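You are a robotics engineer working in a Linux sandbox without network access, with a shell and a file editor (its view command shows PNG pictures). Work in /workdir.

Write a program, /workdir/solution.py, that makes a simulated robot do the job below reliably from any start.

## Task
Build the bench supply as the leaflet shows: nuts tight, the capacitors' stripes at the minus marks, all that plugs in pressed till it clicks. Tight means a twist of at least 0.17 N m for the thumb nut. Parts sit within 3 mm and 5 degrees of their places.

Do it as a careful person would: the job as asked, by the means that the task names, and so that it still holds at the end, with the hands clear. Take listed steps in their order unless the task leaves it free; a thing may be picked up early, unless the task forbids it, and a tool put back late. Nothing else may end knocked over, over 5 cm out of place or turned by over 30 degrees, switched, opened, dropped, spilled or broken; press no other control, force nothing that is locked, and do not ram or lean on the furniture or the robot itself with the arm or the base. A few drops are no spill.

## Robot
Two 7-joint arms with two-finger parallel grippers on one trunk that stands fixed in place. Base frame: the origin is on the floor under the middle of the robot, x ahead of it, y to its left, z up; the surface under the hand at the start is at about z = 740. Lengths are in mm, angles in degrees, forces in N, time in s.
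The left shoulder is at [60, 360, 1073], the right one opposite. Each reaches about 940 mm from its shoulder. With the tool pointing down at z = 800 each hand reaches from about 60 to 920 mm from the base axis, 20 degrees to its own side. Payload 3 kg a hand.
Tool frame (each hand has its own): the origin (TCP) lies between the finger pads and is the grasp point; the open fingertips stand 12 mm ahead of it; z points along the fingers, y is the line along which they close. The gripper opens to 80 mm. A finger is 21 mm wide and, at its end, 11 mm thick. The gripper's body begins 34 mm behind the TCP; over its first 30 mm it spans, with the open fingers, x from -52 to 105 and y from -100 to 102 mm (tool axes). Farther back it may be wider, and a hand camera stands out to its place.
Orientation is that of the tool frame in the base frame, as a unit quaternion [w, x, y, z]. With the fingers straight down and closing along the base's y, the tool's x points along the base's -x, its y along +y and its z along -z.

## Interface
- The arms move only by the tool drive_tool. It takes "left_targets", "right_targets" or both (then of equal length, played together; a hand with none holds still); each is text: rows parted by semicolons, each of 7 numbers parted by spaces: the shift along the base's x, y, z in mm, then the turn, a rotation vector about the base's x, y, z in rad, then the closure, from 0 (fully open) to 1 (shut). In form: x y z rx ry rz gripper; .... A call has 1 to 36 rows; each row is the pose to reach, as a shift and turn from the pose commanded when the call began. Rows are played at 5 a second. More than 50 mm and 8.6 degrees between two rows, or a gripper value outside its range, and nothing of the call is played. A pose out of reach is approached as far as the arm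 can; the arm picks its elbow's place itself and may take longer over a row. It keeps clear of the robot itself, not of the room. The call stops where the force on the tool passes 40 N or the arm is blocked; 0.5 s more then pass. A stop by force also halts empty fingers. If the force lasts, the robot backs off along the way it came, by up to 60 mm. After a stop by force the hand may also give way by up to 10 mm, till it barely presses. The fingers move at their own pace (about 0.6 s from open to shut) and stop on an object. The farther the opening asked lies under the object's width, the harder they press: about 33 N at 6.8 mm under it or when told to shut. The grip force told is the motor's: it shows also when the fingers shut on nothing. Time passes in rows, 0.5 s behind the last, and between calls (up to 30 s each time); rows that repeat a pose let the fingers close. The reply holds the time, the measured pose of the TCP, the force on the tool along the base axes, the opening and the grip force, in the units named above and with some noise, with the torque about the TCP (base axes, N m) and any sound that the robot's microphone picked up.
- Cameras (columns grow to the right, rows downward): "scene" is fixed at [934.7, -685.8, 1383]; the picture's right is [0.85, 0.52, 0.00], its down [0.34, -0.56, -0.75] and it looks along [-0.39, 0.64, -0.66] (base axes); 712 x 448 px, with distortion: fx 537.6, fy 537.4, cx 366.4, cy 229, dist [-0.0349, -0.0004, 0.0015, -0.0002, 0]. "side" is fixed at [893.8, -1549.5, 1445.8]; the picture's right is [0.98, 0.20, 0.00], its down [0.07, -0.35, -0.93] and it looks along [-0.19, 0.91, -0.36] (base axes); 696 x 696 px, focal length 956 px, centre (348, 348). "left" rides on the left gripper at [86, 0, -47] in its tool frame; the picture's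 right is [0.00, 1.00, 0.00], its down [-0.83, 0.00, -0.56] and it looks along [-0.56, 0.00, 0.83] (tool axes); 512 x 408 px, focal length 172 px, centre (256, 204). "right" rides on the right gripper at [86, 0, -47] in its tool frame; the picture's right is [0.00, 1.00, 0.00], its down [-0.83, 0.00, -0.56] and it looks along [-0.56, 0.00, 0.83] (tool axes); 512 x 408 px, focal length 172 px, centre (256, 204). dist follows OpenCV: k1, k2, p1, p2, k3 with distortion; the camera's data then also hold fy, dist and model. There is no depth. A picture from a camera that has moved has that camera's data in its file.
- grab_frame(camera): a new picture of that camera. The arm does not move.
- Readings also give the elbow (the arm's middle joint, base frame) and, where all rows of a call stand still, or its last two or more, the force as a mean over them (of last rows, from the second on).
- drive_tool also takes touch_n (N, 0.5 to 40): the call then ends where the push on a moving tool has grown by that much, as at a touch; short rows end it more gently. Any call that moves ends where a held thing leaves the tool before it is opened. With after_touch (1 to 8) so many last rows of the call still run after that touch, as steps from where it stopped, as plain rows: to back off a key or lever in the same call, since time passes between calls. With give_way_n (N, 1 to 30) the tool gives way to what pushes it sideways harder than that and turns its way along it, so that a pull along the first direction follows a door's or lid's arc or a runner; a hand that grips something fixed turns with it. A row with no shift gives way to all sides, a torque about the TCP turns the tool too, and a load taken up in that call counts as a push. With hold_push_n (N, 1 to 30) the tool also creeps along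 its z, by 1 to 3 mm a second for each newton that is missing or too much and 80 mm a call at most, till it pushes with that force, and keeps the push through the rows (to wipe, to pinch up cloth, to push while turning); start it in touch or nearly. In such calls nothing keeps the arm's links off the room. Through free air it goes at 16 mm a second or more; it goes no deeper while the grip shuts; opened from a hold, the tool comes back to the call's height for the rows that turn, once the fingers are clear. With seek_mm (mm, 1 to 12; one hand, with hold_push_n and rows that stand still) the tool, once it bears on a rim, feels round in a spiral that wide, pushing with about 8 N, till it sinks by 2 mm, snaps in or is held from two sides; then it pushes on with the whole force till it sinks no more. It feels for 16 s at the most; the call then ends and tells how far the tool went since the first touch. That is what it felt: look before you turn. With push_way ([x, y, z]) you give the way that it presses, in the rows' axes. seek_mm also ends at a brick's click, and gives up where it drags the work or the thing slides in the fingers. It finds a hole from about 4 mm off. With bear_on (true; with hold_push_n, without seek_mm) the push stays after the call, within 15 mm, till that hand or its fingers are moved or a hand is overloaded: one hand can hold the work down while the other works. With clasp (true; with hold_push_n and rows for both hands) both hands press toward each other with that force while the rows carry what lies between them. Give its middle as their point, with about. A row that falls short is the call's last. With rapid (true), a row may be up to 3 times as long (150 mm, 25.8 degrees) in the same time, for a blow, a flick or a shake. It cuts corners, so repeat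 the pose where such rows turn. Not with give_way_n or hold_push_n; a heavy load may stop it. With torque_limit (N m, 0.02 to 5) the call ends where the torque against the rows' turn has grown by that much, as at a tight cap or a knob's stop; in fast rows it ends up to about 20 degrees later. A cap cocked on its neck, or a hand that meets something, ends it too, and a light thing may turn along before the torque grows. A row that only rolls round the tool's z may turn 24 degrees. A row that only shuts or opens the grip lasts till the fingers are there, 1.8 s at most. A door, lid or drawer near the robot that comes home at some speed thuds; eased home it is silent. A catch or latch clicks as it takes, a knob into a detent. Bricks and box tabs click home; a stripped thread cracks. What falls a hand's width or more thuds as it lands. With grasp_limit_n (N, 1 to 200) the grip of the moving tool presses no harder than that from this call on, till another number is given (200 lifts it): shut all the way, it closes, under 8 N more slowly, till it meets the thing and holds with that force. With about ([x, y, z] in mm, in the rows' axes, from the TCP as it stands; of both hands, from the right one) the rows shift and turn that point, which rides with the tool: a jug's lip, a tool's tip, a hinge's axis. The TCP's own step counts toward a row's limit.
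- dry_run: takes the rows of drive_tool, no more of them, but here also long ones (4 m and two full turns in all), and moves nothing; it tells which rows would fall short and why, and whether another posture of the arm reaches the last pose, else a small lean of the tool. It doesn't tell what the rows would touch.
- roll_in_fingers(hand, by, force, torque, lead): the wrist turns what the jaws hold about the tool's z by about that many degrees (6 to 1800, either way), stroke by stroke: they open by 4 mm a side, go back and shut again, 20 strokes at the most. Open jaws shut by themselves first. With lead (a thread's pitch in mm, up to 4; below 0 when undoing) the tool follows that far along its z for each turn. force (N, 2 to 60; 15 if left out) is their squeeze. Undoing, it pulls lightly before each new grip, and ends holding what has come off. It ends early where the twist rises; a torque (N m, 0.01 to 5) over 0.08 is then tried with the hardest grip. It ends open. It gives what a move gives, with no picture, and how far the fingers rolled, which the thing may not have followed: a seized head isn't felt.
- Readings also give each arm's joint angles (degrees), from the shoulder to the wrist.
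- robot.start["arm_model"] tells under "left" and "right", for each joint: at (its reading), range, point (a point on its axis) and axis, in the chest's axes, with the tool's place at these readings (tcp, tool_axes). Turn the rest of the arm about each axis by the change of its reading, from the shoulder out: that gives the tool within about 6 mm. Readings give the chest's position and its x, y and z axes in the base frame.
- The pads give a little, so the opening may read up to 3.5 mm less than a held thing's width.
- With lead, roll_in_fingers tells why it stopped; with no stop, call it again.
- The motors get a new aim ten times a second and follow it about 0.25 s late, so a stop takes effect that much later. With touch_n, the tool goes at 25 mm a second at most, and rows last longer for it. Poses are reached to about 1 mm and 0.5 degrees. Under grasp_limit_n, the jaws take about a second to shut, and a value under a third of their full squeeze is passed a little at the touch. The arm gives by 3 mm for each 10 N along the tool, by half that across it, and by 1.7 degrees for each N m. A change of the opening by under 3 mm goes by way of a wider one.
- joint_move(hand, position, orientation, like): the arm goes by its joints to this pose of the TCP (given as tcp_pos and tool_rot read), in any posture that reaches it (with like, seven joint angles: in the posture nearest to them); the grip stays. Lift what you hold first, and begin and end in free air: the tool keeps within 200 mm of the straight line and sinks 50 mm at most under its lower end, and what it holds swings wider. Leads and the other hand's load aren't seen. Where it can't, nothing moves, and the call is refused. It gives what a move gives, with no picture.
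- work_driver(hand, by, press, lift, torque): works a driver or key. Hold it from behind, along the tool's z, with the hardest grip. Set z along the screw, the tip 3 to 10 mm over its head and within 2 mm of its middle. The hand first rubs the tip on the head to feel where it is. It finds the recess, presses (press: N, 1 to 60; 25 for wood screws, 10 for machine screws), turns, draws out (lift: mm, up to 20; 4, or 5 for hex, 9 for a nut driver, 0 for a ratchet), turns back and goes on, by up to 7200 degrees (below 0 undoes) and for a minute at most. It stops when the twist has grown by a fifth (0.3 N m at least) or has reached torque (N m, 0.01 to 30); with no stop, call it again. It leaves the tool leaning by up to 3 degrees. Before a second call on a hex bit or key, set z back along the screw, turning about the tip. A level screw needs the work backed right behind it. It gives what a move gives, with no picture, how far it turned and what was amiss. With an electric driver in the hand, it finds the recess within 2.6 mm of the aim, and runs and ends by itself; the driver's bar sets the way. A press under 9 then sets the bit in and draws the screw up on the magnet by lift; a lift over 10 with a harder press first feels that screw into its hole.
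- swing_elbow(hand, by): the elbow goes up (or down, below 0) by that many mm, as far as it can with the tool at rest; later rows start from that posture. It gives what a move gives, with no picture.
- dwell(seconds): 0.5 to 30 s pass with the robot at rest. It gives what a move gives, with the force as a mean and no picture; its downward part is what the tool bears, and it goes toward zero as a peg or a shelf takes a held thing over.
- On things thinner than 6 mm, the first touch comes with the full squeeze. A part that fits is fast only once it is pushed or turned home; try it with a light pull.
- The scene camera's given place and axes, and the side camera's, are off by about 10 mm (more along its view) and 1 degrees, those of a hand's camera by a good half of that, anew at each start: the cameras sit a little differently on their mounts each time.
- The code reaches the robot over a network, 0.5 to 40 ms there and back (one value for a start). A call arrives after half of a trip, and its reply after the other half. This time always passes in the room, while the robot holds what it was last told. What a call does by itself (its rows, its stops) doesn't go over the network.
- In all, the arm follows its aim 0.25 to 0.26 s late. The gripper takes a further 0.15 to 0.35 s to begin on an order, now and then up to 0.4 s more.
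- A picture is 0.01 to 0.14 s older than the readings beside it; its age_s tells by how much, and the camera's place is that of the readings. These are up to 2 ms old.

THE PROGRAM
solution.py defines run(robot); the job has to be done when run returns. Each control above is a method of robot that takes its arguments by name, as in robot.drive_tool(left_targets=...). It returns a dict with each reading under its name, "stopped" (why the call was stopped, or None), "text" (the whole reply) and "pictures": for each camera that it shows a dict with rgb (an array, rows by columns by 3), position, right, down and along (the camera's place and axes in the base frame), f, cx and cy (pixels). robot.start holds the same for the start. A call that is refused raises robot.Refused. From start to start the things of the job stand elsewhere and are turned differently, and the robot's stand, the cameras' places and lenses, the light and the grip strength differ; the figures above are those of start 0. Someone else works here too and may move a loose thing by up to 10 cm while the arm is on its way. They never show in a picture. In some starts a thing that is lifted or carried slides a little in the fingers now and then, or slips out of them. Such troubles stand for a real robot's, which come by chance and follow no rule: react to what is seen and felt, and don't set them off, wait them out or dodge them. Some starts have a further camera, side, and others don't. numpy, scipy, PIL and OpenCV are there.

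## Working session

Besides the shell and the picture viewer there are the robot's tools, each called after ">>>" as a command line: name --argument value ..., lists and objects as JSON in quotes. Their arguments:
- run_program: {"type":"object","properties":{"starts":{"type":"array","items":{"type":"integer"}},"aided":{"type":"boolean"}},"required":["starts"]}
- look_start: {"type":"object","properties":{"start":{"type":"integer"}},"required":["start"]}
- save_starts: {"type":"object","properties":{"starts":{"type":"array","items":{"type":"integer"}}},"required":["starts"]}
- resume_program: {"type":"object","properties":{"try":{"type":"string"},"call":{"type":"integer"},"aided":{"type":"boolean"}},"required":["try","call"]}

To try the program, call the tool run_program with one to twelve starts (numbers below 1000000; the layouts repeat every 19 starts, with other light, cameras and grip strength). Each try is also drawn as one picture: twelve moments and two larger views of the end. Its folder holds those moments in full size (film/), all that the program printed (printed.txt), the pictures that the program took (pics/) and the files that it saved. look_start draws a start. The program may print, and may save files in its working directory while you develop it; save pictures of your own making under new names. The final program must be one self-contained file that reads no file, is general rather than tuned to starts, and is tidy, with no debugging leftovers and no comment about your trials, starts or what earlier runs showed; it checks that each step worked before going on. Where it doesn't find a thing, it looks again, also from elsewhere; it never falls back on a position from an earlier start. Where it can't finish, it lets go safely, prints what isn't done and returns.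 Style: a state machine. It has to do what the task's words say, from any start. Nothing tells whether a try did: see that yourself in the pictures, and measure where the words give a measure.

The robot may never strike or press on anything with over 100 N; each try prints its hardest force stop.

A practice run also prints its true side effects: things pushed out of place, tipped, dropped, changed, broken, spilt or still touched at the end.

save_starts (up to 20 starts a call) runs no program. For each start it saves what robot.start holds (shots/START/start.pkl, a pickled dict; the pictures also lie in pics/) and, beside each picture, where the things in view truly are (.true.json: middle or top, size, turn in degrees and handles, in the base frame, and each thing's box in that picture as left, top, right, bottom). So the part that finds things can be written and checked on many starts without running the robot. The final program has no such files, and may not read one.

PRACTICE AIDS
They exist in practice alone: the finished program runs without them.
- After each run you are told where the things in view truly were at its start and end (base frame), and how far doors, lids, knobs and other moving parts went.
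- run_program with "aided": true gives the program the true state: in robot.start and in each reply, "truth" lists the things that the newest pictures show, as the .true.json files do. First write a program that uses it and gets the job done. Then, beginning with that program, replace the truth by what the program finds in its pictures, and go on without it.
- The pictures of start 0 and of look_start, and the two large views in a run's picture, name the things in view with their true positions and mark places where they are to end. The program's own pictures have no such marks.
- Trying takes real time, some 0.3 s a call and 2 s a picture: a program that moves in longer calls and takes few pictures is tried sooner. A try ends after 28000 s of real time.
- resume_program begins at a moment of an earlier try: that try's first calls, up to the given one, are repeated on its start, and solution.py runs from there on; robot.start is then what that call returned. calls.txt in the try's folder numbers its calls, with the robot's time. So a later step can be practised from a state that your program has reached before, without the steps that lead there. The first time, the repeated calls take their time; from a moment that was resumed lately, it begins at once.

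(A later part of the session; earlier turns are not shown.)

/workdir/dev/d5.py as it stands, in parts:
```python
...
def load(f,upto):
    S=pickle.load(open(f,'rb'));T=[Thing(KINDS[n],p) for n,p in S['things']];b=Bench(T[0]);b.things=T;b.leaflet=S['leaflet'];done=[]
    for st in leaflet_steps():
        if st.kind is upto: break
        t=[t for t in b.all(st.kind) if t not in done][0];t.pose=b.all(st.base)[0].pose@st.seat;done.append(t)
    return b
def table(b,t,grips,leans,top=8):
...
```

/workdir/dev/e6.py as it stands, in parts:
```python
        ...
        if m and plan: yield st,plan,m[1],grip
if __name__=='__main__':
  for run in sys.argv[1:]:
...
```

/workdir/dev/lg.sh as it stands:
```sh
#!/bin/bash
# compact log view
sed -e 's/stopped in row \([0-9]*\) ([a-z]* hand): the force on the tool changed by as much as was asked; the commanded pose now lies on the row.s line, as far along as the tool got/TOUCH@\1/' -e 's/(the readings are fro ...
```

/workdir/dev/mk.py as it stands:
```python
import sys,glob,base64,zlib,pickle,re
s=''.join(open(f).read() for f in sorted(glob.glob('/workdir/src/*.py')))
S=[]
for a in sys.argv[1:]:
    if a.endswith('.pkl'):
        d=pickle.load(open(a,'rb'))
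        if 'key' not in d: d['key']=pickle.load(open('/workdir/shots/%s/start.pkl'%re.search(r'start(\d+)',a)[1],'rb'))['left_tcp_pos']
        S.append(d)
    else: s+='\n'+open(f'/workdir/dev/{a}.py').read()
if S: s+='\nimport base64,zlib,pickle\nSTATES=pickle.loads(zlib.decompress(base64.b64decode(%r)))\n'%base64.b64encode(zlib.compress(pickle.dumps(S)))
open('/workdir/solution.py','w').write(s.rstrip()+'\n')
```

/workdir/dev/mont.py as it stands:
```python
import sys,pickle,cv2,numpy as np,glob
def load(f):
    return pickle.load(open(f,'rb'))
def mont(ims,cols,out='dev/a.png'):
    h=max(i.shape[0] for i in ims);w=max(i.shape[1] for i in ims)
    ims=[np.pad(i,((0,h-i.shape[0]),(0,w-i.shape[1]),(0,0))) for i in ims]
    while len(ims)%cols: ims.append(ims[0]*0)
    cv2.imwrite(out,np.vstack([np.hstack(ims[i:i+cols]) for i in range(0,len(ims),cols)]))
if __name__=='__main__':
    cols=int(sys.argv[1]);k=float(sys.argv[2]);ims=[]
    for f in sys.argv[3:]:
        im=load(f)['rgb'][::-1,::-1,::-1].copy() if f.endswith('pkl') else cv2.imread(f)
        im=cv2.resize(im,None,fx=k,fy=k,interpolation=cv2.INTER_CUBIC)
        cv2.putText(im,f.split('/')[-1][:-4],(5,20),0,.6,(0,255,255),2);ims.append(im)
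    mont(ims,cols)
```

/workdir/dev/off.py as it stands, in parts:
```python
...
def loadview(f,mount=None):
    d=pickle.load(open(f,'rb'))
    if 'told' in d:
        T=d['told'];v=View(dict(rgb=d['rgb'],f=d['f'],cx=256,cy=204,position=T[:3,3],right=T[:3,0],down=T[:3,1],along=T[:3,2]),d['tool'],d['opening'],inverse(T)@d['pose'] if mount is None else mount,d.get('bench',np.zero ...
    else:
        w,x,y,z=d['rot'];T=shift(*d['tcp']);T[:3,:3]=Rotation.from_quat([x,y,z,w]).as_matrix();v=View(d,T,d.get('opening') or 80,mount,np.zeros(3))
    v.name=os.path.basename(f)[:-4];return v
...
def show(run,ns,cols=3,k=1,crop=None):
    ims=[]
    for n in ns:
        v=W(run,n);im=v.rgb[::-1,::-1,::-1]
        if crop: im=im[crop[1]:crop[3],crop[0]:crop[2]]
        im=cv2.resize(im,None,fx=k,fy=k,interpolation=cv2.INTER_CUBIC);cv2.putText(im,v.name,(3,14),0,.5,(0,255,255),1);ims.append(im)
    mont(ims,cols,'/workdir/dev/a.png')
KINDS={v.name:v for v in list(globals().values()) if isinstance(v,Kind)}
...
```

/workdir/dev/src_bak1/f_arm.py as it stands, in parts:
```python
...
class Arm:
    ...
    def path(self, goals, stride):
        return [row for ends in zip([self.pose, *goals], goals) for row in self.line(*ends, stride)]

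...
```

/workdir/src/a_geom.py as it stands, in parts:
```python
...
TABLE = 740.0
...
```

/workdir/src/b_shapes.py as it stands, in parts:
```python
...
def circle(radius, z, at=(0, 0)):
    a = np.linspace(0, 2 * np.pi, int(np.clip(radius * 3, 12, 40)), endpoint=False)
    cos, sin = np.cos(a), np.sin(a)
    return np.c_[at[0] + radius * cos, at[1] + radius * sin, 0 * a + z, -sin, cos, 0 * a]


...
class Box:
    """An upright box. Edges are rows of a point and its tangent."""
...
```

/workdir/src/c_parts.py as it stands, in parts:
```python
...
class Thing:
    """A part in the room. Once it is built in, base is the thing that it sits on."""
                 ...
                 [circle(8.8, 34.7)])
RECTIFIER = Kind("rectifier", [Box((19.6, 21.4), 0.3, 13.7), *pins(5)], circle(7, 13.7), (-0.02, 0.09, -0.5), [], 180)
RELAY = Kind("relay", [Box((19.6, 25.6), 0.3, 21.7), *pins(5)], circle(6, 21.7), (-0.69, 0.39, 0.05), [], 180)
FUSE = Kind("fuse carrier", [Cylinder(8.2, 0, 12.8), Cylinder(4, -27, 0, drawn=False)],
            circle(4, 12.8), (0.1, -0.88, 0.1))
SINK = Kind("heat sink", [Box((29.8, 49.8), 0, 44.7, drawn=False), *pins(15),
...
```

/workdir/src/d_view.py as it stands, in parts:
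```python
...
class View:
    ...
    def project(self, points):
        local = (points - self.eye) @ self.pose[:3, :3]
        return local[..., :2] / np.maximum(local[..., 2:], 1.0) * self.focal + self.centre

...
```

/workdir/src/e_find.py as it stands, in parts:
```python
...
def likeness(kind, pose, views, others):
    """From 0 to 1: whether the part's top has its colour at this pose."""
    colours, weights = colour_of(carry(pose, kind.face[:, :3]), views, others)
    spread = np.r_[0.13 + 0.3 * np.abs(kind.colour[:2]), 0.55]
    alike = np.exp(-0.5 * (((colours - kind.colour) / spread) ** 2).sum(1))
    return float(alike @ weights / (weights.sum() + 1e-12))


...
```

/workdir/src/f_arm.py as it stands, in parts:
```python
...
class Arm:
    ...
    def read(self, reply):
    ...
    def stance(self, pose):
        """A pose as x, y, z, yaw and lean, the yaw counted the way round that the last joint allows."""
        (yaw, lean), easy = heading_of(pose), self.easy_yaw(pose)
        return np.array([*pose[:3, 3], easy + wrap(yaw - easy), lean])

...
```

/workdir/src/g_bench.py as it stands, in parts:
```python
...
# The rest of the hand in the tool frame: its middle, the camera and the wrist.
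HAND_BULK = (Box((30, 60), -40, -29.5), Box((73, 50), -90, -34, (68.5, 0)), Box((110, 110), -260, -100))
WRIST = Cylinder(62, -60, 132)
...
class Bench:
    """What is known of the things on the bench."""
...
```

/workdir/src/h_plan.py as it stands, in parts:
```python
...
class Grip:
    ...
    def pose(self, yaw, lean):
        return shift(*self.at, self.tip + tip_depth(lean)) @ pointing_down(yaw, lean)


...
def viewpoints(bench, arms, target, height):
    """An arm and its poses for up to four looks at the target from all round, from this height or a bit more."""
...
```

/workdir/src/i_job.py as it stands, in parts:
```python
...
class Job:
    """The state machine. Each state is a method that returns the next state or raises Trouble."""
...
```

```bash
cd /workdir; python3 - <<'E'
p='src/g_bench.py';s=open(p).read()
s=s.replace('''HAND_BULK = (Box((30, 60), -40, -29.5), Box((73, 50), -90, -34, (68.5, 0)), Box((110, 110), -260, -100))''','''HAND_BULK = (Box((30, 60), -40, -29.5), Box((40, 50), -90, -34, (52, 0)), Box((16, 50), -90, -43, (80, 0)),
             Box((17, 50), -90, -55, (96.5, 0)), Box((110, 110), -260, -100))''')
open(p,'w').write(s)
p='src/c_parts.py';s=open(p).read()
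s=s.replace("circle(7, 13.7), (-0.02, 0.09, -0.5)","circle(7, 13.7), (0.02, 0.09, -1.1)").replace("(-0.69, 0.39, 0.05)","(-0.68, 0.45, -0.45)").replace("(0.1, -0.88, 0.1)","(0.19, -1.08, -0.2)")
open(p,'w').write(s)
p='src/e_find.py';s=open(p).read()
s=s.replace("np.abs(kind.colour[:2]), 0.55]","np.abs(kind.colour[:2]), 0.7]")
open(p,'w').write(s)
E
python3 dev/mk.py hook trace x22 runs/016_start{0,1}/st_039.pkl runs/019_start{6,9}/st_039.pkl; cat > /tmp/m.py <<'E'
exec(open('/workdir/dev/off.py').read())
import time
class R:
    start=pickle.load(open('shots/1/start.pkl','rb'))
S=pickle.load(open('runs/019_start9/st_039.pkl','rb'));T=[Thing(KINDS[e[0]],e[1]) for e in S['things']]
j=Job(R);b=j.bench=Bench(T[0]);b.things=T;b.leaflet=S['leaflet']
for t in T[1:]:
    for h in (130,65):
        t0=time.time();a,tl=viewpoints(b,j.arms,np.r_[t.pose[:2,3],TABLE],h);print(t.kind.name[:6],h,a.side,[(round(x[2,3]-TABLE),*np.round(a.stance(x)[3:]).astype(int).tolist()) for x in tl],'%.1f'%(time.time()-t0))
E
OMP_NUM_THREADS=1 python3 /tmp/m.py | awk 'NR%3==0'
```

```text
panel 130 right [(130, -80, 0), (130, 20, 0), (130, 100, 0), (130, 200, 0)] 0.1
transf 65 right [(65, -40, 0), (65, 60, 0), (65, 140, 0), (65, 240, 0)] 0.1
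heat s 130 right [(130, -100, 0), (132, 0, 20), (130, 80, 0), (130, 180, 0)] 0.1
relay 65 right [(65, -80, 0), (65, 20, 0), (65, 100, 0), (65, 200, 0)] 0.1
capaci 130 right [(130, -100, 0), (130, 0, 0), (130, 80, 0), (130, 180, 0)] 0.1
capaci 65 right [(65, -100, 0), (65, 0, 0), (90, 80, 0), (65, 180, 0)] 0.2
meter 130 right [(130, -80, 0), (132, 20, 20), (130, 100, 0), (130, 200, 0)] 0.1
thumb  65 right [(65, -40, 0), (65, 60, 0), (65, 140, 0), (65, 240, 0)] 0.1
thumb  130 right [(130, -60, 0), (130, 40, 0), (130, 120, 0), (130, 220, 0)] 0.1
spacer 65 right [(65, -60, 0), (65, 40, 0), (65, 140, 0), (65, 240, 0)] 0.1
fan 130 right [(132, -40, 20), (132, 20, 20), (112, 120, -20), (112, 180, -20)] 0.2
red kn 65 right [(96, -40, 20), (71, 20, 20), (76, 140, -20), (65, 200, 0)] 0.2
high r 130 right [(130, -100, 0), (130, 0, 0), (130, 80, 0), (130, 180, 0)] 0.1
low ra 65 right [(65, -100, 0), (65, 0, 0), (90, 80, 0), (65, 180, 0)] 0.3
```

>>> run_program --starts '[0,1,6,9]' --aided true

```text
start 0: the program ran to its end; ended at 737 s after 478 calls; force stops 0; side effects: psu bridge on the floor; picture: runs/023_start0/film.png
truly, at the start (base frame, mm): supply chassis middle [610.0, -46.0, 774.0], turned -40.0 degrees; ring transformer middle [381.0, 87.0, 755.0], turned -45.0 degrees; clamp disc middle [424.0, 28.0, 746.0], turned -45.0 degrees; board spacer middle [454.0, 171.0, 747.0], turned -76.0 degrees; board spacer middle [534.0, 127.0, 747.0], turned -34.0 degrees; regulator board middle [576.0, 187.0, 757.0], turned -45.0 degrees; cooling fan middle [872.0, -286.0, 760.0], turned -34.0 degrees; thumb nut middle [405.0, 182.0, 748.0], turned -55.0 degrees; thumb nut middle [431.0, 132.0, 748.0], turned -25.0 degrees; thumb nut middle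 [492.0, 86.0, 748.0], turned -31.0 degrees; smoothing capacitor middle [732.0, -286.0, 765.0], turned -45.0 degrees; smoothing capacitor middle [770.0, -325.0, 765.0], turned -45.0 degrees; square rectifier middle [694.0, -248.0, 755.0], turned -45.0 degrees; cube relay middle [750.0, -192.0, 780.0], turned -45.0 degrees; fuse carrier middle [786.0, -228.0, 765.0], turned -45.0 degrees; heat sink middle [824.0, -265.0, 791.0], turned -45.0 degrees
truly, at the end (base frame, mm): supply chassis middle [610.0, -46.0, 774.0], turned -40.0 degrees; ring transformer middle [436.0, 64.0, 755.0], turned -46.0 degrees; clamp disc middle [496.0, 42.0, 746.0], turned -107.0 degrees; board spacer middle [454.0, 171.0, 747.0], turned -76.0 degrees; board spacer middle [547.0, 177.0, 747.0], turned -34.0 degrees; regulator board middle [589.0, 113.0, 753.0], turned -52.0 degrees; cooling fan middle [849.0, -258.0, 792.0], turned -34.0 degrees; thumb nut middle [405.0, 182.0, 748.0], turned -55.0 degrees; thumb nut middle [480.0, 68.0, 751.0], turned -61.0 degrees; thumb nut middle [492.0, 86.0, 748.0], turned -31.0 degrees; smoothing capacitor middle [731.0, -286.0, 765.0], turned -46.0 degrees; smoothing capacitor middle [659.0, -208.0, 751.0], turned 117.0 degrees; square rectifier middle [295.0, -226.0, 10.0], turned 95.0 degrees; cube relay middle [564.0, -62.0, 759.0], turned 22.0 degrees; fuse carrier middle [706.0, -200.0, 749.0], turned 64.0 degrees; heat sink middle [787.0, -233.0, 787.0], turned -135.0 degrees

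start 1: the program ran to its end; ended at 810 s after 480 calls; force stops 1, the hardest at 40 N; side effects: psu can0 on the floor; picture: runs/023_start1/film.png
truly, at the start (base frame, mm): supply chassis middle [598.0, -62.0, 774.0], turned -41.0 degrees; ring transformer middle [364.0, 108.0, 755.0], turned -37.0 degrees; clamp disc middle [427.0, 25.0, 746.0], turned -43.0 degrees; board spacer middle [538.0, 110.0, 747.0], turned -71.0 degrees; board spacer middle [482.0, 188.0, 747.0], turned -8.0 degrees; regulator board middle [576.0, 187.0, 757.0], turned -45.0 degrees; cooling fan middle [901.0, -216.0, 760.0], turned -39.0 degrees; thumb nut middle [408.0, 182.0, 748.0], turned -34.0 degrees; thumb nut middle [443.0, 91.0, 748.0], turned -37.0 degrees; thumb nut middle [488.0, 68.0, 748.0], turned -52.0 degrees; smoothing capacitor middle [732.0, -286.0, 765.0], turned -45.0 degrees; smoothing capacitor middle [770.0, -325.0, 765.0], turned -45.0 degrees; square rectifier middle [694.0, -248.0, 755.0], turned -45.0 degrees; cube relay middle [750.0, -192.0, 780.0], turned -45.0 degrees; fuse carrier middle [786.0, -228.0, 765.0], turned -45.0 degrees; heat sink middle [824.0, -265.0, 791.0], turned -45.0 degrees
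truly, at the end (base frame, mm): supply chassis middle [598.0, -62.0, 774.0], turned -41.0 degrees; ring transformer middle [344.0, 62.0, 755.0], turned -38.0 degrees; clamp disc middle [426.0, 23.0, 746.0], turned -46.0 degrees; board spacer middle [538.0, 110.0, 747.0], turned -71.0 degrees; board spacer middle [482.0, 188.0, 747.0], turned -8.0 degrees; regulator board middle [576.0, 186.0, 757.0], turned -46.0 degrees; cooling fan middle [807.0, -155.0, 746.0], turned -34.0 degrees; thumb nut middle [440.0, 156.0, 748.0], turned 143.0 degrees; thumb nut middle [468.0, 21.0, 748.0], turned -44.0 degrees; thumb nut middle [556.0, 34.0, 806.0], turned -70.0 degrees; smoothing capacitor middle [95.0, -545.0, 11.0], turned -40.0 degrees; smoothing capacitor middle [645.0, -144.0, 760.0], turned -19.0 degrees; square rectifier middle [466.0, -22.0, 760.0], turned 1.0 degrees; cube relay middle [567.0, -90.0, 759.0], turned 6.0 degrees; fuse carrier middle [779.0, -289.0, 760.0], turned -87.0 degrees; heat sink middle [677.0, -85.0, 770.0], turned -40.0 degrees

start 6: the program ran to its end; ended at 770 s after 462 calls; force stops 0; side effects: psu can1 on the floor; picture: runs/023_start6/film.png
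truly, at the start (base frame, mm): supply chassis middle [610.0, -56.0, 774.0], turned -46.0 degrees; ring transformer middle [361.0, 83.0, 755.0], turned -49.0 degrees; clamp disc middle [427.0, 46.0, 746.0], turned -45.0 degrees; board spacer middle [526.0, 108.0, 747.0], turned -77.0 degrees; board spacer middle [467.0, 151.0, 747.0], turned -71.0 degrees; regulator board middle [576.0, 187.0, 757.0], turned -45.0 degrees; cooling fan middle [866.0, -321.0, 760.0], turned -53.0 degrees; thumb nut middle [442.0, 217.0, 748.0], turned -51.0 degrees; thumb nut middle [420.0, 119.0, 748.0], turned -58.0 degrees; thumb nut middle [480.0, 85.0, 748.0], turned -21.0 degrees; smoothing capacitor middle [732.0, -286.0, 765.0], turned -45.0 degrees; smoothing capacitor middle [770.0, -325.0, 765.0], turned -45.0 degrees; square rectifier middle [694.0, -248.0, 755.0], turned -45.0 degrees; cube relay middle [750.0, -192.0, 780.0], turned -45.0 degrees; fuse carrier middle [786.0, -228.0, 765.0], turned -45.0 degrees; heat sink middle [824.0, -265.0, 791.0], turned -45.0 degrees
truly, at the end (base frame, mm): supply chassis middle [610.0, -56.0, 774.0], turned -46.0 degrees; ring transformer middle [371.0, 75.0, 755.0], turned -49.0 degrees; clamp disc middle [482.0, 39.0, 746.0], turned -68.0 degrees; board spacer middle [526.0, 108.0, 747.0], turned -77.0 degrees; board spacer middle [423.0, 103.0, 747.0], turned 98.0 degrees; regulator board middle [539.0, 124.0, 756.0], turned -40.0 degrees; cooling fan middle [870.0, -315.0, 760.0], turned -54.0 degrees; thumb nut middle [442.0, 217.0, 748.0], turned -51.0 degrees; thumb nut middle [472.0, 15.0, 751.0], turned 20.0 degrees; thumb nut middle [480.0, 85.0, 748.0], turned -21.0 degrees; smoothing capacitor middle [660.0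, -98.0, 760.0], turned 76.0 degrees; smoothing capacitor middle [291.0, 10.0, 11.0], turned -167.0 degrees; square rectifier middle [548.0, -84.0, 759.0], turned -86.0 degrees; cube relay middle [536.0, -33.0, 759.0], turned -96.0 degrees; fuse carrier middle [786.0, -228.0, 765.0], turned -36.0 degrees; heat sink middle [729.0, -153.0, 770.0], turned 135.0 degrees

start 9: the program ran to its end; ended at 791 s after 426 calls; force stops 0; side effects: none; picture: runs/023_start9/film.png
truly, at the start (base frame, mm): supply chassis middle [581.0, -73.0, 774.0], turned -50.0 degrees; ring transformer middle [357.0, 88.0, 755.0], turned -40.0 degrees; clamp disc middle [429.0, 32.0, 746.0], turned -52.0 degrees; board spacer middle [554.0, 138.0, 747.0], turned -41.0 degrees; board spacer middle [489.0, 156.0, 747.0], turned -16.0 degrees; regulator board middle [576.0, 187.0, 757.0], turned -45.0 degrees; cooling fan middle [890.0, -266.0, 760.0], turned -20.0 degrees; thumb nut middle [406.0, 152.0, 748.0], turned -49.0 degrees; thumb nut middle [442.0, 99.0, 748.0], turned -56.0 degrees; thumb nut middle [504.0, 96.0, 748.0], turned -41.0 degrees; smoothing capacitor middle [732.0, -286.0, 765.0], turned -45.0 degrees; smoothing capacitor middle [770.0, -325.0, 765.0], turned -45.0 degrees; square rectifier middle [694.0, -248.0, 755.0], turned -45.0 degrees; cube relay middle [750.0, -192.0, 780.0], turned -45.0 degrees; fuse carrier middle [786.0, -228.0, 765.0], turned -45.0 degrees; heat sink middle [824.0, -265.0, 791.0], turned -45.0 degrees
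truly, at the end (base frame, mm): supply chassis middle [581.0, -73.0, 774.0], turned -50.0 degrees; ring transformer middle [474.0, 55.0, 764.0], turned -63.0 degrees; clamp disc middle [473.0, 28.0, 752.0], turned -52.0 degrees; board spacer middle [552.0, 138.0, 747.0], turned -41.0 degrees; board spacer middle [489.0, 156.0, 747.0], turned -16.0 degrees; regulator board middle [572.0, 166.0, 758.0], turned -50.0 degrees; cooling fan middle [803.0, -191.0, 791.0], turned -29.0 degrees; thumb nut middle [414.0, 138.0, 748.0], turned -53.0 degrees; thumb nut middle [424.0, 0.0, 748.0], turned -85.0 degrees; thumb nut middle [523.0, 72.0, 748.0], turned -46.0 degrees; smoothing capacitor middle [679.0, -116.0, 760.0], turned -147.0 degrees; smoothing capacitor middle [732.0, -292.0, 762.0], turned -128.0 degrees; square rectifier middle [650.0, -268.0, 751.0], turned -80.0 degrees; cube relay middle [526.0, -50.0, 763.0], turned 120.0 degrees; fuse carrier middle [786.0, -228.0, 765.0], turned -68.0 degrees; heat sink middle [709.0, -244.0, 766.0], turned -134.0 degrees
```

```bash
cd /workdir; grep -hE "^DROP|^!! " runs/023_start*/log.txt | sed -e "s/'name': '[a-z ]*', //" -e "s/'size.*'yaw/ yaw/" -e "s/'box.*//" | cut -c1-170
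```

```text
!! TROUBLE choose Trouble('there is no way to take the spacer')
!! skipped spacer there is no way to take the spacer
!! TROUBLE choose Trouble('there is no way to take the spacer')
!! skipped spacer there is no way to take the spacer
DROP clamp disc 7 from [425.  28. 740.] lost [565.  49. 834.] {'centre': [498.0, 47.0, 750.0],  yaw': -102.0, 'tilt': 143, 'foot_top_z': [727.0, 772.0]}
DROP thumb nut 4 from [432. 132. 740.] lost [477.  29. 803.] {'centre': [464.0, 63.0, 748.0],  yaw': -36.0, 'tilt': 0, 'foot_top_z': [740.0, 756.0]}
!! TROUBLE pick Trouble('something is in the way to the thumb nut')
!! skipped thumb nut something is in the way to the thumb nut
!! TROUBLE pick Trouble('something is in the way to the thumb nut')
!! skipped thumb nut something is in the way to the thumb nut
DROP capacitor 2 from [ 732. -286.  751.] lost [ 724. -275.  834.] {'centre': [731.0, -286.0, 765.0],  yaw': -46.0, 'tilt': 0, 'foot_top_z': [744.0, 786.0]}
DROP capacitor 7 from [ 770. -324.  751.] lost [ 655. -180.  844.] {'centre': [665.0, -219.0, 751.0],  yaw': 117.0, 'tilt': 90, 'foot_top_z': [737.0, 765.0]}
DROP relay 8 from [ 750. -191.  772.] lost [588. -84. 818.] {'centre': [564.0, -62.0, 759.0],  yaw': -104.0, 'tilt': 90, 'foot_top_z': [749.0, 769.0]}
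DROP rectifier 5 from [ 694. -247.  751.] lost [ 627. -165.  833.] {'centre': [295.0, -226.0, 10.0],  yaw': 95.0, 'tilt': 180, 'foot_top_z': [0.0, 20.0]}
DROP fuse carrier 4 from [ 786. -227.  772.] lost [ 742. -168.  867.] {'centre': [706.0, -200.0, 749.0],  yaw': 64.0, 'tilt': 90, 'foot_top_z': [737.0, 760.0]}
DROP heat sink 2 from [ 823. -264.  772.] lost [ 801. -233.  835.] {'centre': [787.0, -233.0, 787.0],  yaw': -55.0, 'tilt': 90, 'foot_top_z': [772.0, 802.0]}
DROP fan 4 from [ 873. -285.  740.] lost [ 821. -224.  820.] {'centre': [849.0, -258.0, 792.0],  yaw': -34.0, 'tilt': 0, 'foot_top_z': [772.0, 813.0]}
!! TROUBLE pick Trouble('something is in the way to the meter')
!! skipped meter something is in the way to the meter
!! TROUBLE choose Trouble('there is no way to take the red knob')
!! skipped red knob there is no way to take the red knob
!! TROUBLE choose Trouble('there is no way to take the blue knob')
!! skipped blue knob there is no way to take the blue knob
DROP transformer 3 from [382.  87. 740.] lost [454.  71. 809.] {'centre': [436.0, 64.0, 755.0],  yaw': -46.0, 'tilt': 0, 'foot_top_z': [740.0, 770.0]}
DROP board 6 from [577. 187. 752.] lost [564.  48. 833.] {'centre': [589.0, 113.0, 753.0],  yaw': -52.0, 'tilt': 177, 'foot_top_z': [745.0, 761.0]}
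DROP panel 7 from [705.  60. 740.] lost [700. -32. 826.] None
!! TROUBLE choose Trouble('there is no way to take the spacer')
!! skipped spacer there is no way to take the spacer
!! TROUBLE choose Trouble('there is no way to take the spacer')
!! skipped spacer there is no way to take the spacer
DROP clamp disc 8 from [427.  25. 740.] lost [486.  29. 818.] {'centre': [426.0, 23.0, 746.0],  yaw': -46.0, 'tilt': 0, 'foot_top_z': [740.0, 752.0]}
DROP thumb nut 4 from [443.  90. 740.] lost [477.  -5. 806.] {'centre': [468.0, 21.0, 748.0],  yaw': -44.0, 'tilt': 0, 'foot_top_z': [740.0, 756.0]}
DROP thumb nut 2 from [408. 182. 740.] lost [414. 172. 828.] {'centre': [440.0, 156.0, 748.0],  yaw': 143.0, 'tilt': 180, 'foot_top_z': [740.0, 756.0]}
DROP thumb nut 6 from [488.  68. 740.] lost [556.  35. 834.] {'centre': [556.0, 34.0, 806.0],  yaw': -70.0, 'tilt': 0, 'foot_top_z': [798.0, 814.0]}
DROP capacitor 3 from [ 732. -286.  751.] lost [ 706. -258.  832.] {'centre': [95.0, -545.0, 11.0],  yaw': -40.0, 'tilt': 90, 'foot_top_z': [-2.0, 24.0]}
DROP capacitor 8 from [ 770. -324.  751.] lost [ 624. -161.  844.] {'centre': [645.0, -144.0, 760.0],  yaw': -19.0, 'tilt': 90, 'foot_top_z': [749.0, 771.0]}
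DROP relay 7 from [ 750. -192.  772.] lost [575. -98. 831.] {'centre': [567.0, -90.0, 759.0],  yaw': 47.0, 'tilt': 90, 'foot_top_z': [749.0, 769.0]}
DROP rectifier 8 from [ 694. -248.  751.] lost [534. -70. 834.] {'centre': [466.0, -22.0, 760.0],  yaw': 1.0, 'tilt': 90, 'foot_top_z': [749.0, 771.0]}
DROP fuse carrier 2 from [ 786. -227.  772.] lost [ 779. -219.  868.] {'centre': [779.0, -289.0, 760.0],  yaw': -87.0, 'tilt': 180, 'foot_top_z': [740.0, 780.0]}
DROP heat sink 8 from [ 824. -265.  772.] lost [651. -56. 835.] {'centre': [668.0, -80.0, 773.0],  yaw': -41.0, 'tilt': 43, 'foot_top_z': [744.0, 802.0]}
DROP fan 7 from [ 901. -216.  740.] lost [ 750. -117.  829.] {'centre': [785.0, -139.0, 760.0],  yaw': -40.0, 'tilt': 0, 'foot_top_z': [740.0, 781.0]}
!! view stopped
DROP meter 7 from [ 862. -161.  740.] lost [ 708. -106.  826.] None
DROP red knob 6 from [824. -62. 740.] lost [ 699. -122.  826.] None
!! TROUBLE choose Trouble('there is no way to take the blue knob')
!! skipped blue knob there is no way to take the blue knob
!! TROUBLE pick Trouble('the transformer is no longer where it was')
!! skipped transformer the transformer is no longer where it was
DROP board 2 from [576. 187. 752.] lost [574. 175. 833.] {'centre': [576.0, 186.0, 757.0],  yaw': -46.0, 'tilt': 0, 'foot_top_z': [752.0, 763.0]}
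DROP panel 4 from [733.  29. 740.] lost [723.  -8. 826.] None
!! TROUBLE choose Trouble('there is no way to take the spacer')
!! skipped spacer there is no way to take the spacer
!! TROUBLE choose Trouble('there is no way to take the spacer')
!! skipped spacer there is no way to take the spacer
DROP clamp disc 6 from [427.  45. 740.] lost [575.  43. 835.] {'centre': [480.0, 50.0, 746.0],  yaw': -68.0, 'tilt': 0, 'foot_top_z': [740.0, 752.0]}
DROP thumb nut 5 from [420. 119. 740.] lost [492.   6. 805.] {'centre': [473.0, 18.0, 751.0],  yaw': 24.0, 'tilt': 90, 'foot_top_z': [735.0, 767.0]}
!! TROUBLE pick Trouble('something is in the way to the thumb nut')
!! skipped thumb nut something is in the way to the thumb nut
!! TROUBLE pick Trouble('something is in the way to the thumb nut')
!! skipped thumb nut something is in the way to the thumb nut
DROP capacitor 7 from [ 732. -286.  751.] lost [ 613. -140.  832.] {'centre': [653.0, -153.0, 760.0],  yaw': -46.0, 'tilt': 90, 'foot_top_z': [749.0, 771.0]}
DROP capacitor 8 from [ 770. -324.  751.] lost [ 629. -154.  844.] {'centre': [660.0, -98.0, 760.0],  yaw': 76.0, 'tilt': 90, 'foot_top_z': [747.0, 773.0]}
DROP relay 7 from [ 750. -191.  772.] lost [583. -93. 829.] {'centre': [554.0, -58.0, 763.0],  yaw': 135.0, 'tilt': 180, 'foot_top_z': [749.0, 777.0]}
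DROP rectifier 7 from [ 694. -248.  751.] lost [569. -90. 832.] {'centre': [548.0, -84.0, 759.0],  yaw': -93.0, 'tilt': 90, 'foot_top_z': [749.0, 769.0]}
DROP fuse carrier 2 from [ 786. -227.  772.] lost [ 780. -217.  867.] {'centre': [786.0, -228.0, 765.0],  yaw': -36.0, 'tilt': 0, 'foot_top_z': [745.0, 785.0]}
DROP heat sink 4 from [ 824. -265.  772.] lost [ 754. -176.  835.] {'centre': [729.0, -153.0, 770.0],  yaw': 136.0, 'tilt': 157, 'foot_top_z': [740.0, 799.0]}
!! view stopped
!! view stopped
!! view stopped
DROP fan 2 from [ 866. -321.  740.] lost [ 858. -311.  821.] {'centre': [870.0, -315.0, 760.0],  yaw': -54.0, 'tilt': 0, 'foot_top_z': [740.0, 781.0]}
DROP meter 4 from [ 814. -164.  740.] lost [ 806. -160.  827.] None
DROP red knob 6 from [841. -51. 740.] lost [ 709. -118.  826.] None
!! TROUBLE pick Trouble('something is in the way to the blue knob')
!! skipped blue knob something is in the way to the blue knob
DROP transformer 2 from [361.  83. 740.] lost [374.  80. 808.] {'centre': [371.0, 75.0, 755.0],  yaw': -49.0, 'tilt': 0, 'foot_top_z': [740.0, 770.0]}
DROP board 3 from [577. 187. 752.] lost [572. 151. 833.] {'centre': [539.0, 124.0, 756.0],  yaw': -40.0, 'tilt': 166, 'foot_top_z': [731.0, 781.0]}
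DROP panel 7 from [719.  16. 740.] lost [704. -62. 824.] None
!! TROUBLE choose Trouble('there is no way to take the spacer')
!! skipped spacer there is no way to take the spacer
!! TROUBLE choose Trouble('there is no way to take the spacer')
!! skipped spacer there is no way to take the spacer
DROP clamp disc 4 from [428.  33. 740.] lost [489.  30. 824.] {'centre': [473.0, 30.0, 752.0],  yaw': -52.0, 'tilt': 15, 'foot_top_z': [740.0, 763.0]}
!! TROUBLE pick Trouble('the thumb nut is no longer where it was')
!! skipped thumb nut the thumb nut is no longer where it was
DROP thumb nut 3 from [406. 152. 740.] lost [428. 118. 825.] {'centre': [414.0, 138.0, 748.0],  yaw': -53.0, 'tilt': 0, 'foot_top_z': [740.0, 756.0]}
DROP thumb nut 4 from [504.  96. 740.] lost [538.  52. 831.] {'centre': [523.0, 72.0, 748.0],  yaw': -46.0, 'tilt': 0, 'foot_top_z': [740.0, 756.0]}
DROP capacitor 4 from [ 732. -286.  751.] lost [ 677. -228.  829.] {'centre': [679.0, -116.0, 760.0],  yaw': -147.0, 'tilt': 90, 'foot_top_z': [745.0, 775.0]}
DROP capacitor 3 from [ 770. -324.  751.] lost [ 742. -298.  842.] {'centre': [732.0, -292.0, 762.0],  yaw': -128.0, 'tilt': 90, 'foot_top_z': [748.0, 776.0]}
DROP relay 8 from [ 750. -192.  772.] lost [ 553. -104.  829.] {'centre': [526.0, -50.0, 763.0],  yaw': 120.0, 'tilt': 180, 'foot_top_z': [749.0, 777.0]}
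DROP rectifier 2 from [ 694. -248.  751.] lost [ 685. -239.  831.] {'centre': [689.0, -240.0, 760.0],  yaw': -43.0, 'tilt': 34, 'foot_top_z': [746.0, 774.0]}
DROP fuse carrier 2 from [ 786. -228.  772.] lost [ 778. -216.  868.] {'centre': [787.0, -228.0, 765.0],  yaw': -54.0, 'tilt': 0, 'foot_top_z': [745.0, 785.0]}
DROP heat sink 4 from [ 823. -265.  772.] lost [ 742. -180.  833.] {'centre': [709.0, -244.0, 766.0],  yaw': -134.0, 'tilt': 90, 'foot_top_z': [751.0, 781.0]}
DROP fan 6 from [ 890. -266.  740.] lost [ 766. -172.  818.] {'centre': [803.0, -191.0, 791.0],  yaw': -29.0, 'tilt': 8, 'foot_top_z': [768.0, 815.0]}
!! TROUBLE pick Trouble('something is in the way to the meter')
!! skipped meter something is in the way to the meter
DROP red knob 3 from [819. -55. 740.] lost [791. -72. 806.] None
DROP blue knob 5 from [ 794. -105.  740.] lost [ 702. -144.  820.] None
DROP transformer 7 from [357.  88. 740.] lost [522.  37. 829.] {'centre': [474.0, 55.0, 764.0],  yaw': -63.0, 'tilt': 26, 'foot_top_z': [735.0, 793.0]}
DROP board 3 from [576. 188. 752.] lost [567. 149. 831.] {'centre': [572.0, 166.0, 758.0],  yaw': -50.0, 'tilt': 2, 'foot_top_z': [752.0, 765.0]}
DROP panel 6 from [702.  30. 740.] lost [686. -43. 827.] None
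```

```bash
cd /workdir; for f in $(grep -l "left the tool" runs/0[012]*/log.txt | grep -v 023); do echo "== $f"; dev/lg.sh $f | grep -B4 "left the tool" | grep -E '^#|^>>' | sed -e 's/ F\[[^]]*\]//' -e 's/the commanded.*//' | cut -c1-170; done 2>/dev/null | head -90
```

```text
== runs/013_start1/log.txt
#92 t=191 l n=2 [0.0, 0.0, 0.0] -> 505.4 226.8 34.0 op 18.8 g 43 
#93 t=192 l n=2 [0.0, 0.0, 0.0] -> 505.4 226.8 34.0 op 18.8 g 43 
#94 t=193 l n=3 [0.0, 0.0, 10.0] -> 505.2 226.9 43.9 op 18.8 g 43 
#95 t=194 l n=2 [0.0, 0.0, 30.0] -> 504.8 227.0 67.9 op 0.0 g 33 stopped in row 2 (left hand): the held thing left the tool
== runs/016_start1/log.txt
#77 t=142 l n=3 [-0.7, -0.1, -4.5] {touch_n: 5} -> 481.5 187.9 14.2 op 26.0 g 0 
#78 t=143 l n=2 [0.0, 0.0, 0.0] {grasp_limit_n: 200} -> 481.5 187.8 14.2 op 12.5 g 43 
#79 t=145 l n=4 [0.0, 0.0, 8.0] -> 481.1 187.6 22.4 op 12.5 g 43 
>> carry spacer
#80 t=147 l n=19 [120.7, -310.5, 58.8] -> 484.5 180.7 108.4 op 0.0 g 33 stopped in row 7 (left hand): the held thing left the tool
#146 t=248 l n=2 [0.6, 0.6, -3.8] {touch_n: 5} -> 365.3 108.0 31.7 op 69.8 g 0 
#147 t=250 l n=2 [0.0, 0.0, 0.0] {grasp_limit_n: 200} -> 365.1 107.9 31.8 op 57.5 g 43 
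#148 t=251 l n=4 [0.0, 0.0, 8.0] -> 365.8 107.3 39.6 op 57.5 g 44 
>> carry transformer
#149 t=253 l n=12 [189.9, -73.1, 86.2] -> 471.9 66.5 112.2 op 0.1 g 29 stopped in row 9 (left hand): the held thing left the tool
#277 t=481 l n=2 [0.2, 0.2, -3.6] {touch_n: 5} -> 488.5 67.7 21.9 op 36.1 g 0 
#278 t=482 l n=2 [0.0, 0.0, 0.0] {grasp_limit_n: 200} -> 488.5 67.8 21.8 op 22.5 g 43 
#279 t=483 l n=4 [0.0, 0.0, 8.0] -> 488.4 68.0 30.4 op 22.5 g 42 
>> carry thumb nut
#280 t=485 l n=13 [114.6, -190.8, 58.4] -> 509.2 31.7 107.6 op 0.1 g 32 stopped in row 7 (left hand): the held thing left the tool
== runs/016_start4/log.txt
#418 t=764 r n=3 [-0.4, 1.9, -3.6] {touch_n: 5} -> 786.7 -226.8 46.9 op 29.0 g 0 
#419 t=765 r n=2 [0.0, 0.0, 0.0] {grasp_limit_n: 200} -> 786.7 -226.8 46.9 op 15.5 g 36 
#420 t=768 r n=10 [0.0, 0.0, 35.0] -> 787.1 -226.9 81.7 op 15.5 g 36 
>> carry fuse carrier
#421 t=771 r n=15 [-169.8, 212.5, 28.2] -> 616.7 -13.3 128.6 op 0.0 g 28 heard: thud / stopped in row 15 (right hand): the held thing left the tool
== runs/019_start11/log.txt
#181 t=352 r n=3 [0.6, -0.3, -4.6] {touch_n: 5} -> 540.5 116.4 21.8 op 36.3 g 0 
#182 t=353 r n=2 [0.0, 0.0, 0.0] {grasp_limit_n: 200} -> 540.5 116.2 21.6 op 22.6 g 40 
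#183 t=355 r n=4 [0.0, 0.0, 8.0] -> 540.8 116.0 30.1 op 22.6 g 40 
>> carry thumb nut
#184 t=357 r n=14 [53.2, -248.0, 58.5] -> 553.7 58.1 109.3 op 0.0 g 28 stopped in row 7 (right hand): the held thing left the tool
== runs/019_start14/log.txt
#435 t=847 r n=3 [-0.3, 1.1, -4.0] {touch_n: 5} -> 826.8 -131.2 33.5 op 55.2 g 0 
#436 t=849 r n=2 [0.0, 0.0, 0.0] {grasp_limit_n: 200} -> 826.8 -131.3 33.3 op 42.8 g 31 
#437 t=850 r n=4 [0.0, 0.0, 8.0] -> 827.2 -130.7 40.7 op 42.8 g 30 
>> carry meter
#438 t=852 r n=11 [-131.1, 4.3, 69.6] -> 741.0 -126.4 121.0 op 0.0 g 24 stopped in row 8 (right hand): the held thing left the tool
== runs/019_start6/log.txt
#500 t=977 r n=15 [0.0, 0.0, -19.0] {touch_n: 19} -> 679.4 -133.3 72.1 op 19.0 g 29 TOUCH@9 err [-0.9 -3.6 5.3] [-0.2 -0.1 0.1]
>> recover red knob
>> give_up red knob
#501 t=980 r n=17 [-317.1, 218.4, -10.3] -> 485.1 -0.9 108.9 op 0.2 g 22 heard: pop, pop / stopped in row 11 (right hand): the held thing left the tool
```

```bash
cd /workdir
cat > dev/e9.py <<'E'
exec(open('/workdir/dev/off.py').read())
def drops(runs='023'):
    for d in sorted(glob.glob(f'/workdir/runs/{runs}_*/drops.pkl')):
        for i,r in enumerate(pickle.load(open(d,'rb'))):
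            r['dir']=os.path.dirname(d);r['id']='%s.%d'%(r['dir'].split('start')[1],i);yield r
def views(r,which): return [loadview(f"{r['dir']}/{n}.pkl") for n in r[which]]
def crop(v,p,half=45,size=150):
    c=v.project(p);k=half*v.focal/np.linalg.norm(v.eye-p);M=np.array([[-size/2/k,0,size/2+c[0]*size/2/k],[0,-size/2/k,size/2+c[1]*size/2/k]])
    return cv2.warpAffine(v.rgb[...,::-1].copy(),M,(size,size),flags=cv2.INTER_CUBIC),M
if __name__=='__main__':
    ims=[]
    for r in drops():
        if r.get('true') and r['true']['tilt']>5 and r['close'] and r['kind'] in sys.argv[1:]:
            for v in (views(r,'close')*4)[:4]:
                im=crop(v,np.array(r['true']['centre']),38)[0];cv2.putText(im,r['id']+' t%d'%r['true']['tilt'],(2,12),0,.4,(0,255,255));ims.append(im)
    mont(ims,8,'dev/a.png')
E
OMP_NUM_THREADS=1 python3 dev/e9.py capacitor rectifier "fuse carrier" "thumb nut" "clamp disc"
```

```text
(no output)
```

View /workdir/dev/a.png

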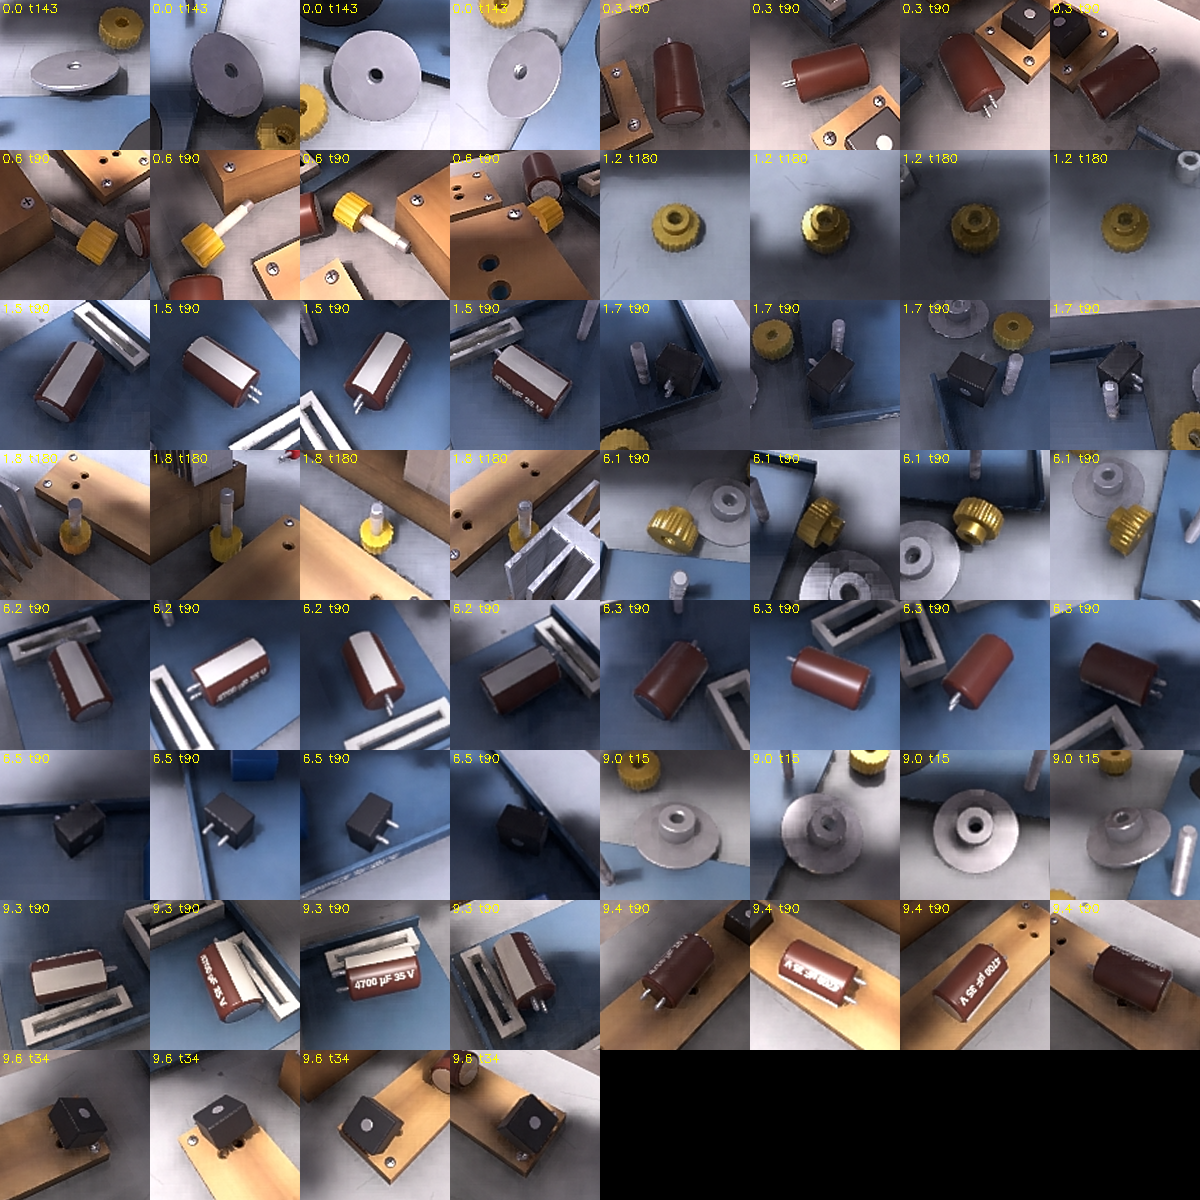

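```bash
cd /workdir; for s in 1 6; do dev/lg.sh runs/023_start$s/log.txt | grep -B2 "view stopped" | cut -c1-260; done; dev/lg.sh runs/023_start0/log.txt | grep -B3 "TROUBLE pick" | cut -c1-200 | head -24;  cat >> dev/e9.py <<'E'
    if len(sys.argv)==1:
      ims=[]
      for r in drops():
        if r['kind'] in('meter','red knob','blue knob','panel') or (r['kind'] in('fan','heat sink') and r['id'][0] in '01'):
            p=np.array(r['true']['centre']) if r.get('true') else np.r_[r['lost'][:2],TABLE+15]
            for v in (views(r,'close')*4)[:4]:
                im=crop(v,p,45 if r.get('true') else 70)[0];cv2.putText(im,r['id']+r['kind'],(2,12),0,.4,(0,255,255));ims.append(im)
      mont(ims,8,'dev/a.png')
E
sed -i 's/^    mont(ims,8,.dev.a.png.)$/    if ims: mont(ims,8,"dev\/a.png")/' dev/e9.py; OMP_NUM_THREADS=1 python3 dev/e9.py
```

```text
#308 t=610 r n=17 [-33.2, 19.4, 1.0] -> 703.3 -74.7 73.0 F[-1.6, -0.3, 13.9] op 80.1 g 1 
#310 t=614 r n=19 [-23.6, -41.3, -8.0] -> 678.1 -117.8 72.7 F[-0.2, 0.8, 0.5] op 79.9 g 0 / stopped in row 19 (right hand): the force on the tool passed its limit at 40 N 
!! view stopped
#246 t=491 r n=3 [12.0, -4.4, -49.7] -> 841.1 -314.8 78.7 F[0.5, 1.1, -1.1] op 79.8 g 0 
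#248 t=493 r n=19 [31.9, 5.0, 7.6] -> 848.4 -313.8 84.1 F[-1.2, -0.2, 1.6] op 79.8 g 0 
!! view stopped
#250 t=495 r n=21 [27.6, -1.2, 2.2] -> 847.6 -313.7 83.0 F[0.7, 1.0, -0.9] op 79.8 g 0 
!! view stopped
#252 t=498 r n=32 [13.6, -51.0, 7.8] -> 852.9 -335.6 87.0 F[0.0, 0.3, -0.2] op 79.8 g 0 
!! view stopped
judge pick thumb nut [-0.2 -0. 0. ] 0.0 0.92
#61 t=172 l n=8 [0.1, -0.4, -41.4] {touch_n: 5} -> 491.7 85.3 25.1 F[-0.6, -0.2, 0.3] op 35.7 g 0 
#62 t=173 l n=2 [0.1, 0.3, -3.6] {touch_n: 5} -> 491.5 85.4 24.5 F[-1.0, 0.1, 1.3] op 35.7 g 0 TOUCH@2
!! TROUBLE pick Trouble(something is in the way to the thumb nut)
--
judge pick thumb nut [0.3 0.2 0. ] 0.0 0.92
#67 t=181 l n=8 [-0.2, -0.1, -40.9] {touch_n: 5} -> 491.8 85.1 24.8 F[0.6, -0.2, 0.2] op 35.8 g 0 
#68 t=182 l n=2 [0.3, 0.4, -3.3] {touch_n: 5} -> 492.3 85.1 24.1 F[0.7, 0.8, 0.5] op 35.8 g 0 TOUCH@2
!! TROUBLE pick Trouble(something is in the way to the thumb nut)
--
#246 t=494 r n=21 [39.5, 90.3, -34.4] -> 858.4 -167.8 77.6 F[0.0, 0.0, -0.6] op 55.0 g 0 
judge pick meter [ 0.2 -0.8 0. ] 0.1 0.88
#248 t=496 r n=8 [-0.3, -0.9, -40.6] {touch_n: 5} -> 858.6 -168.3 42.2 F[-0.4, 1.1, 0.9] op 55.0 g 0 TOUCH@8
!! TROUBLE pick Trouble(something is in the way to the meter)
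```

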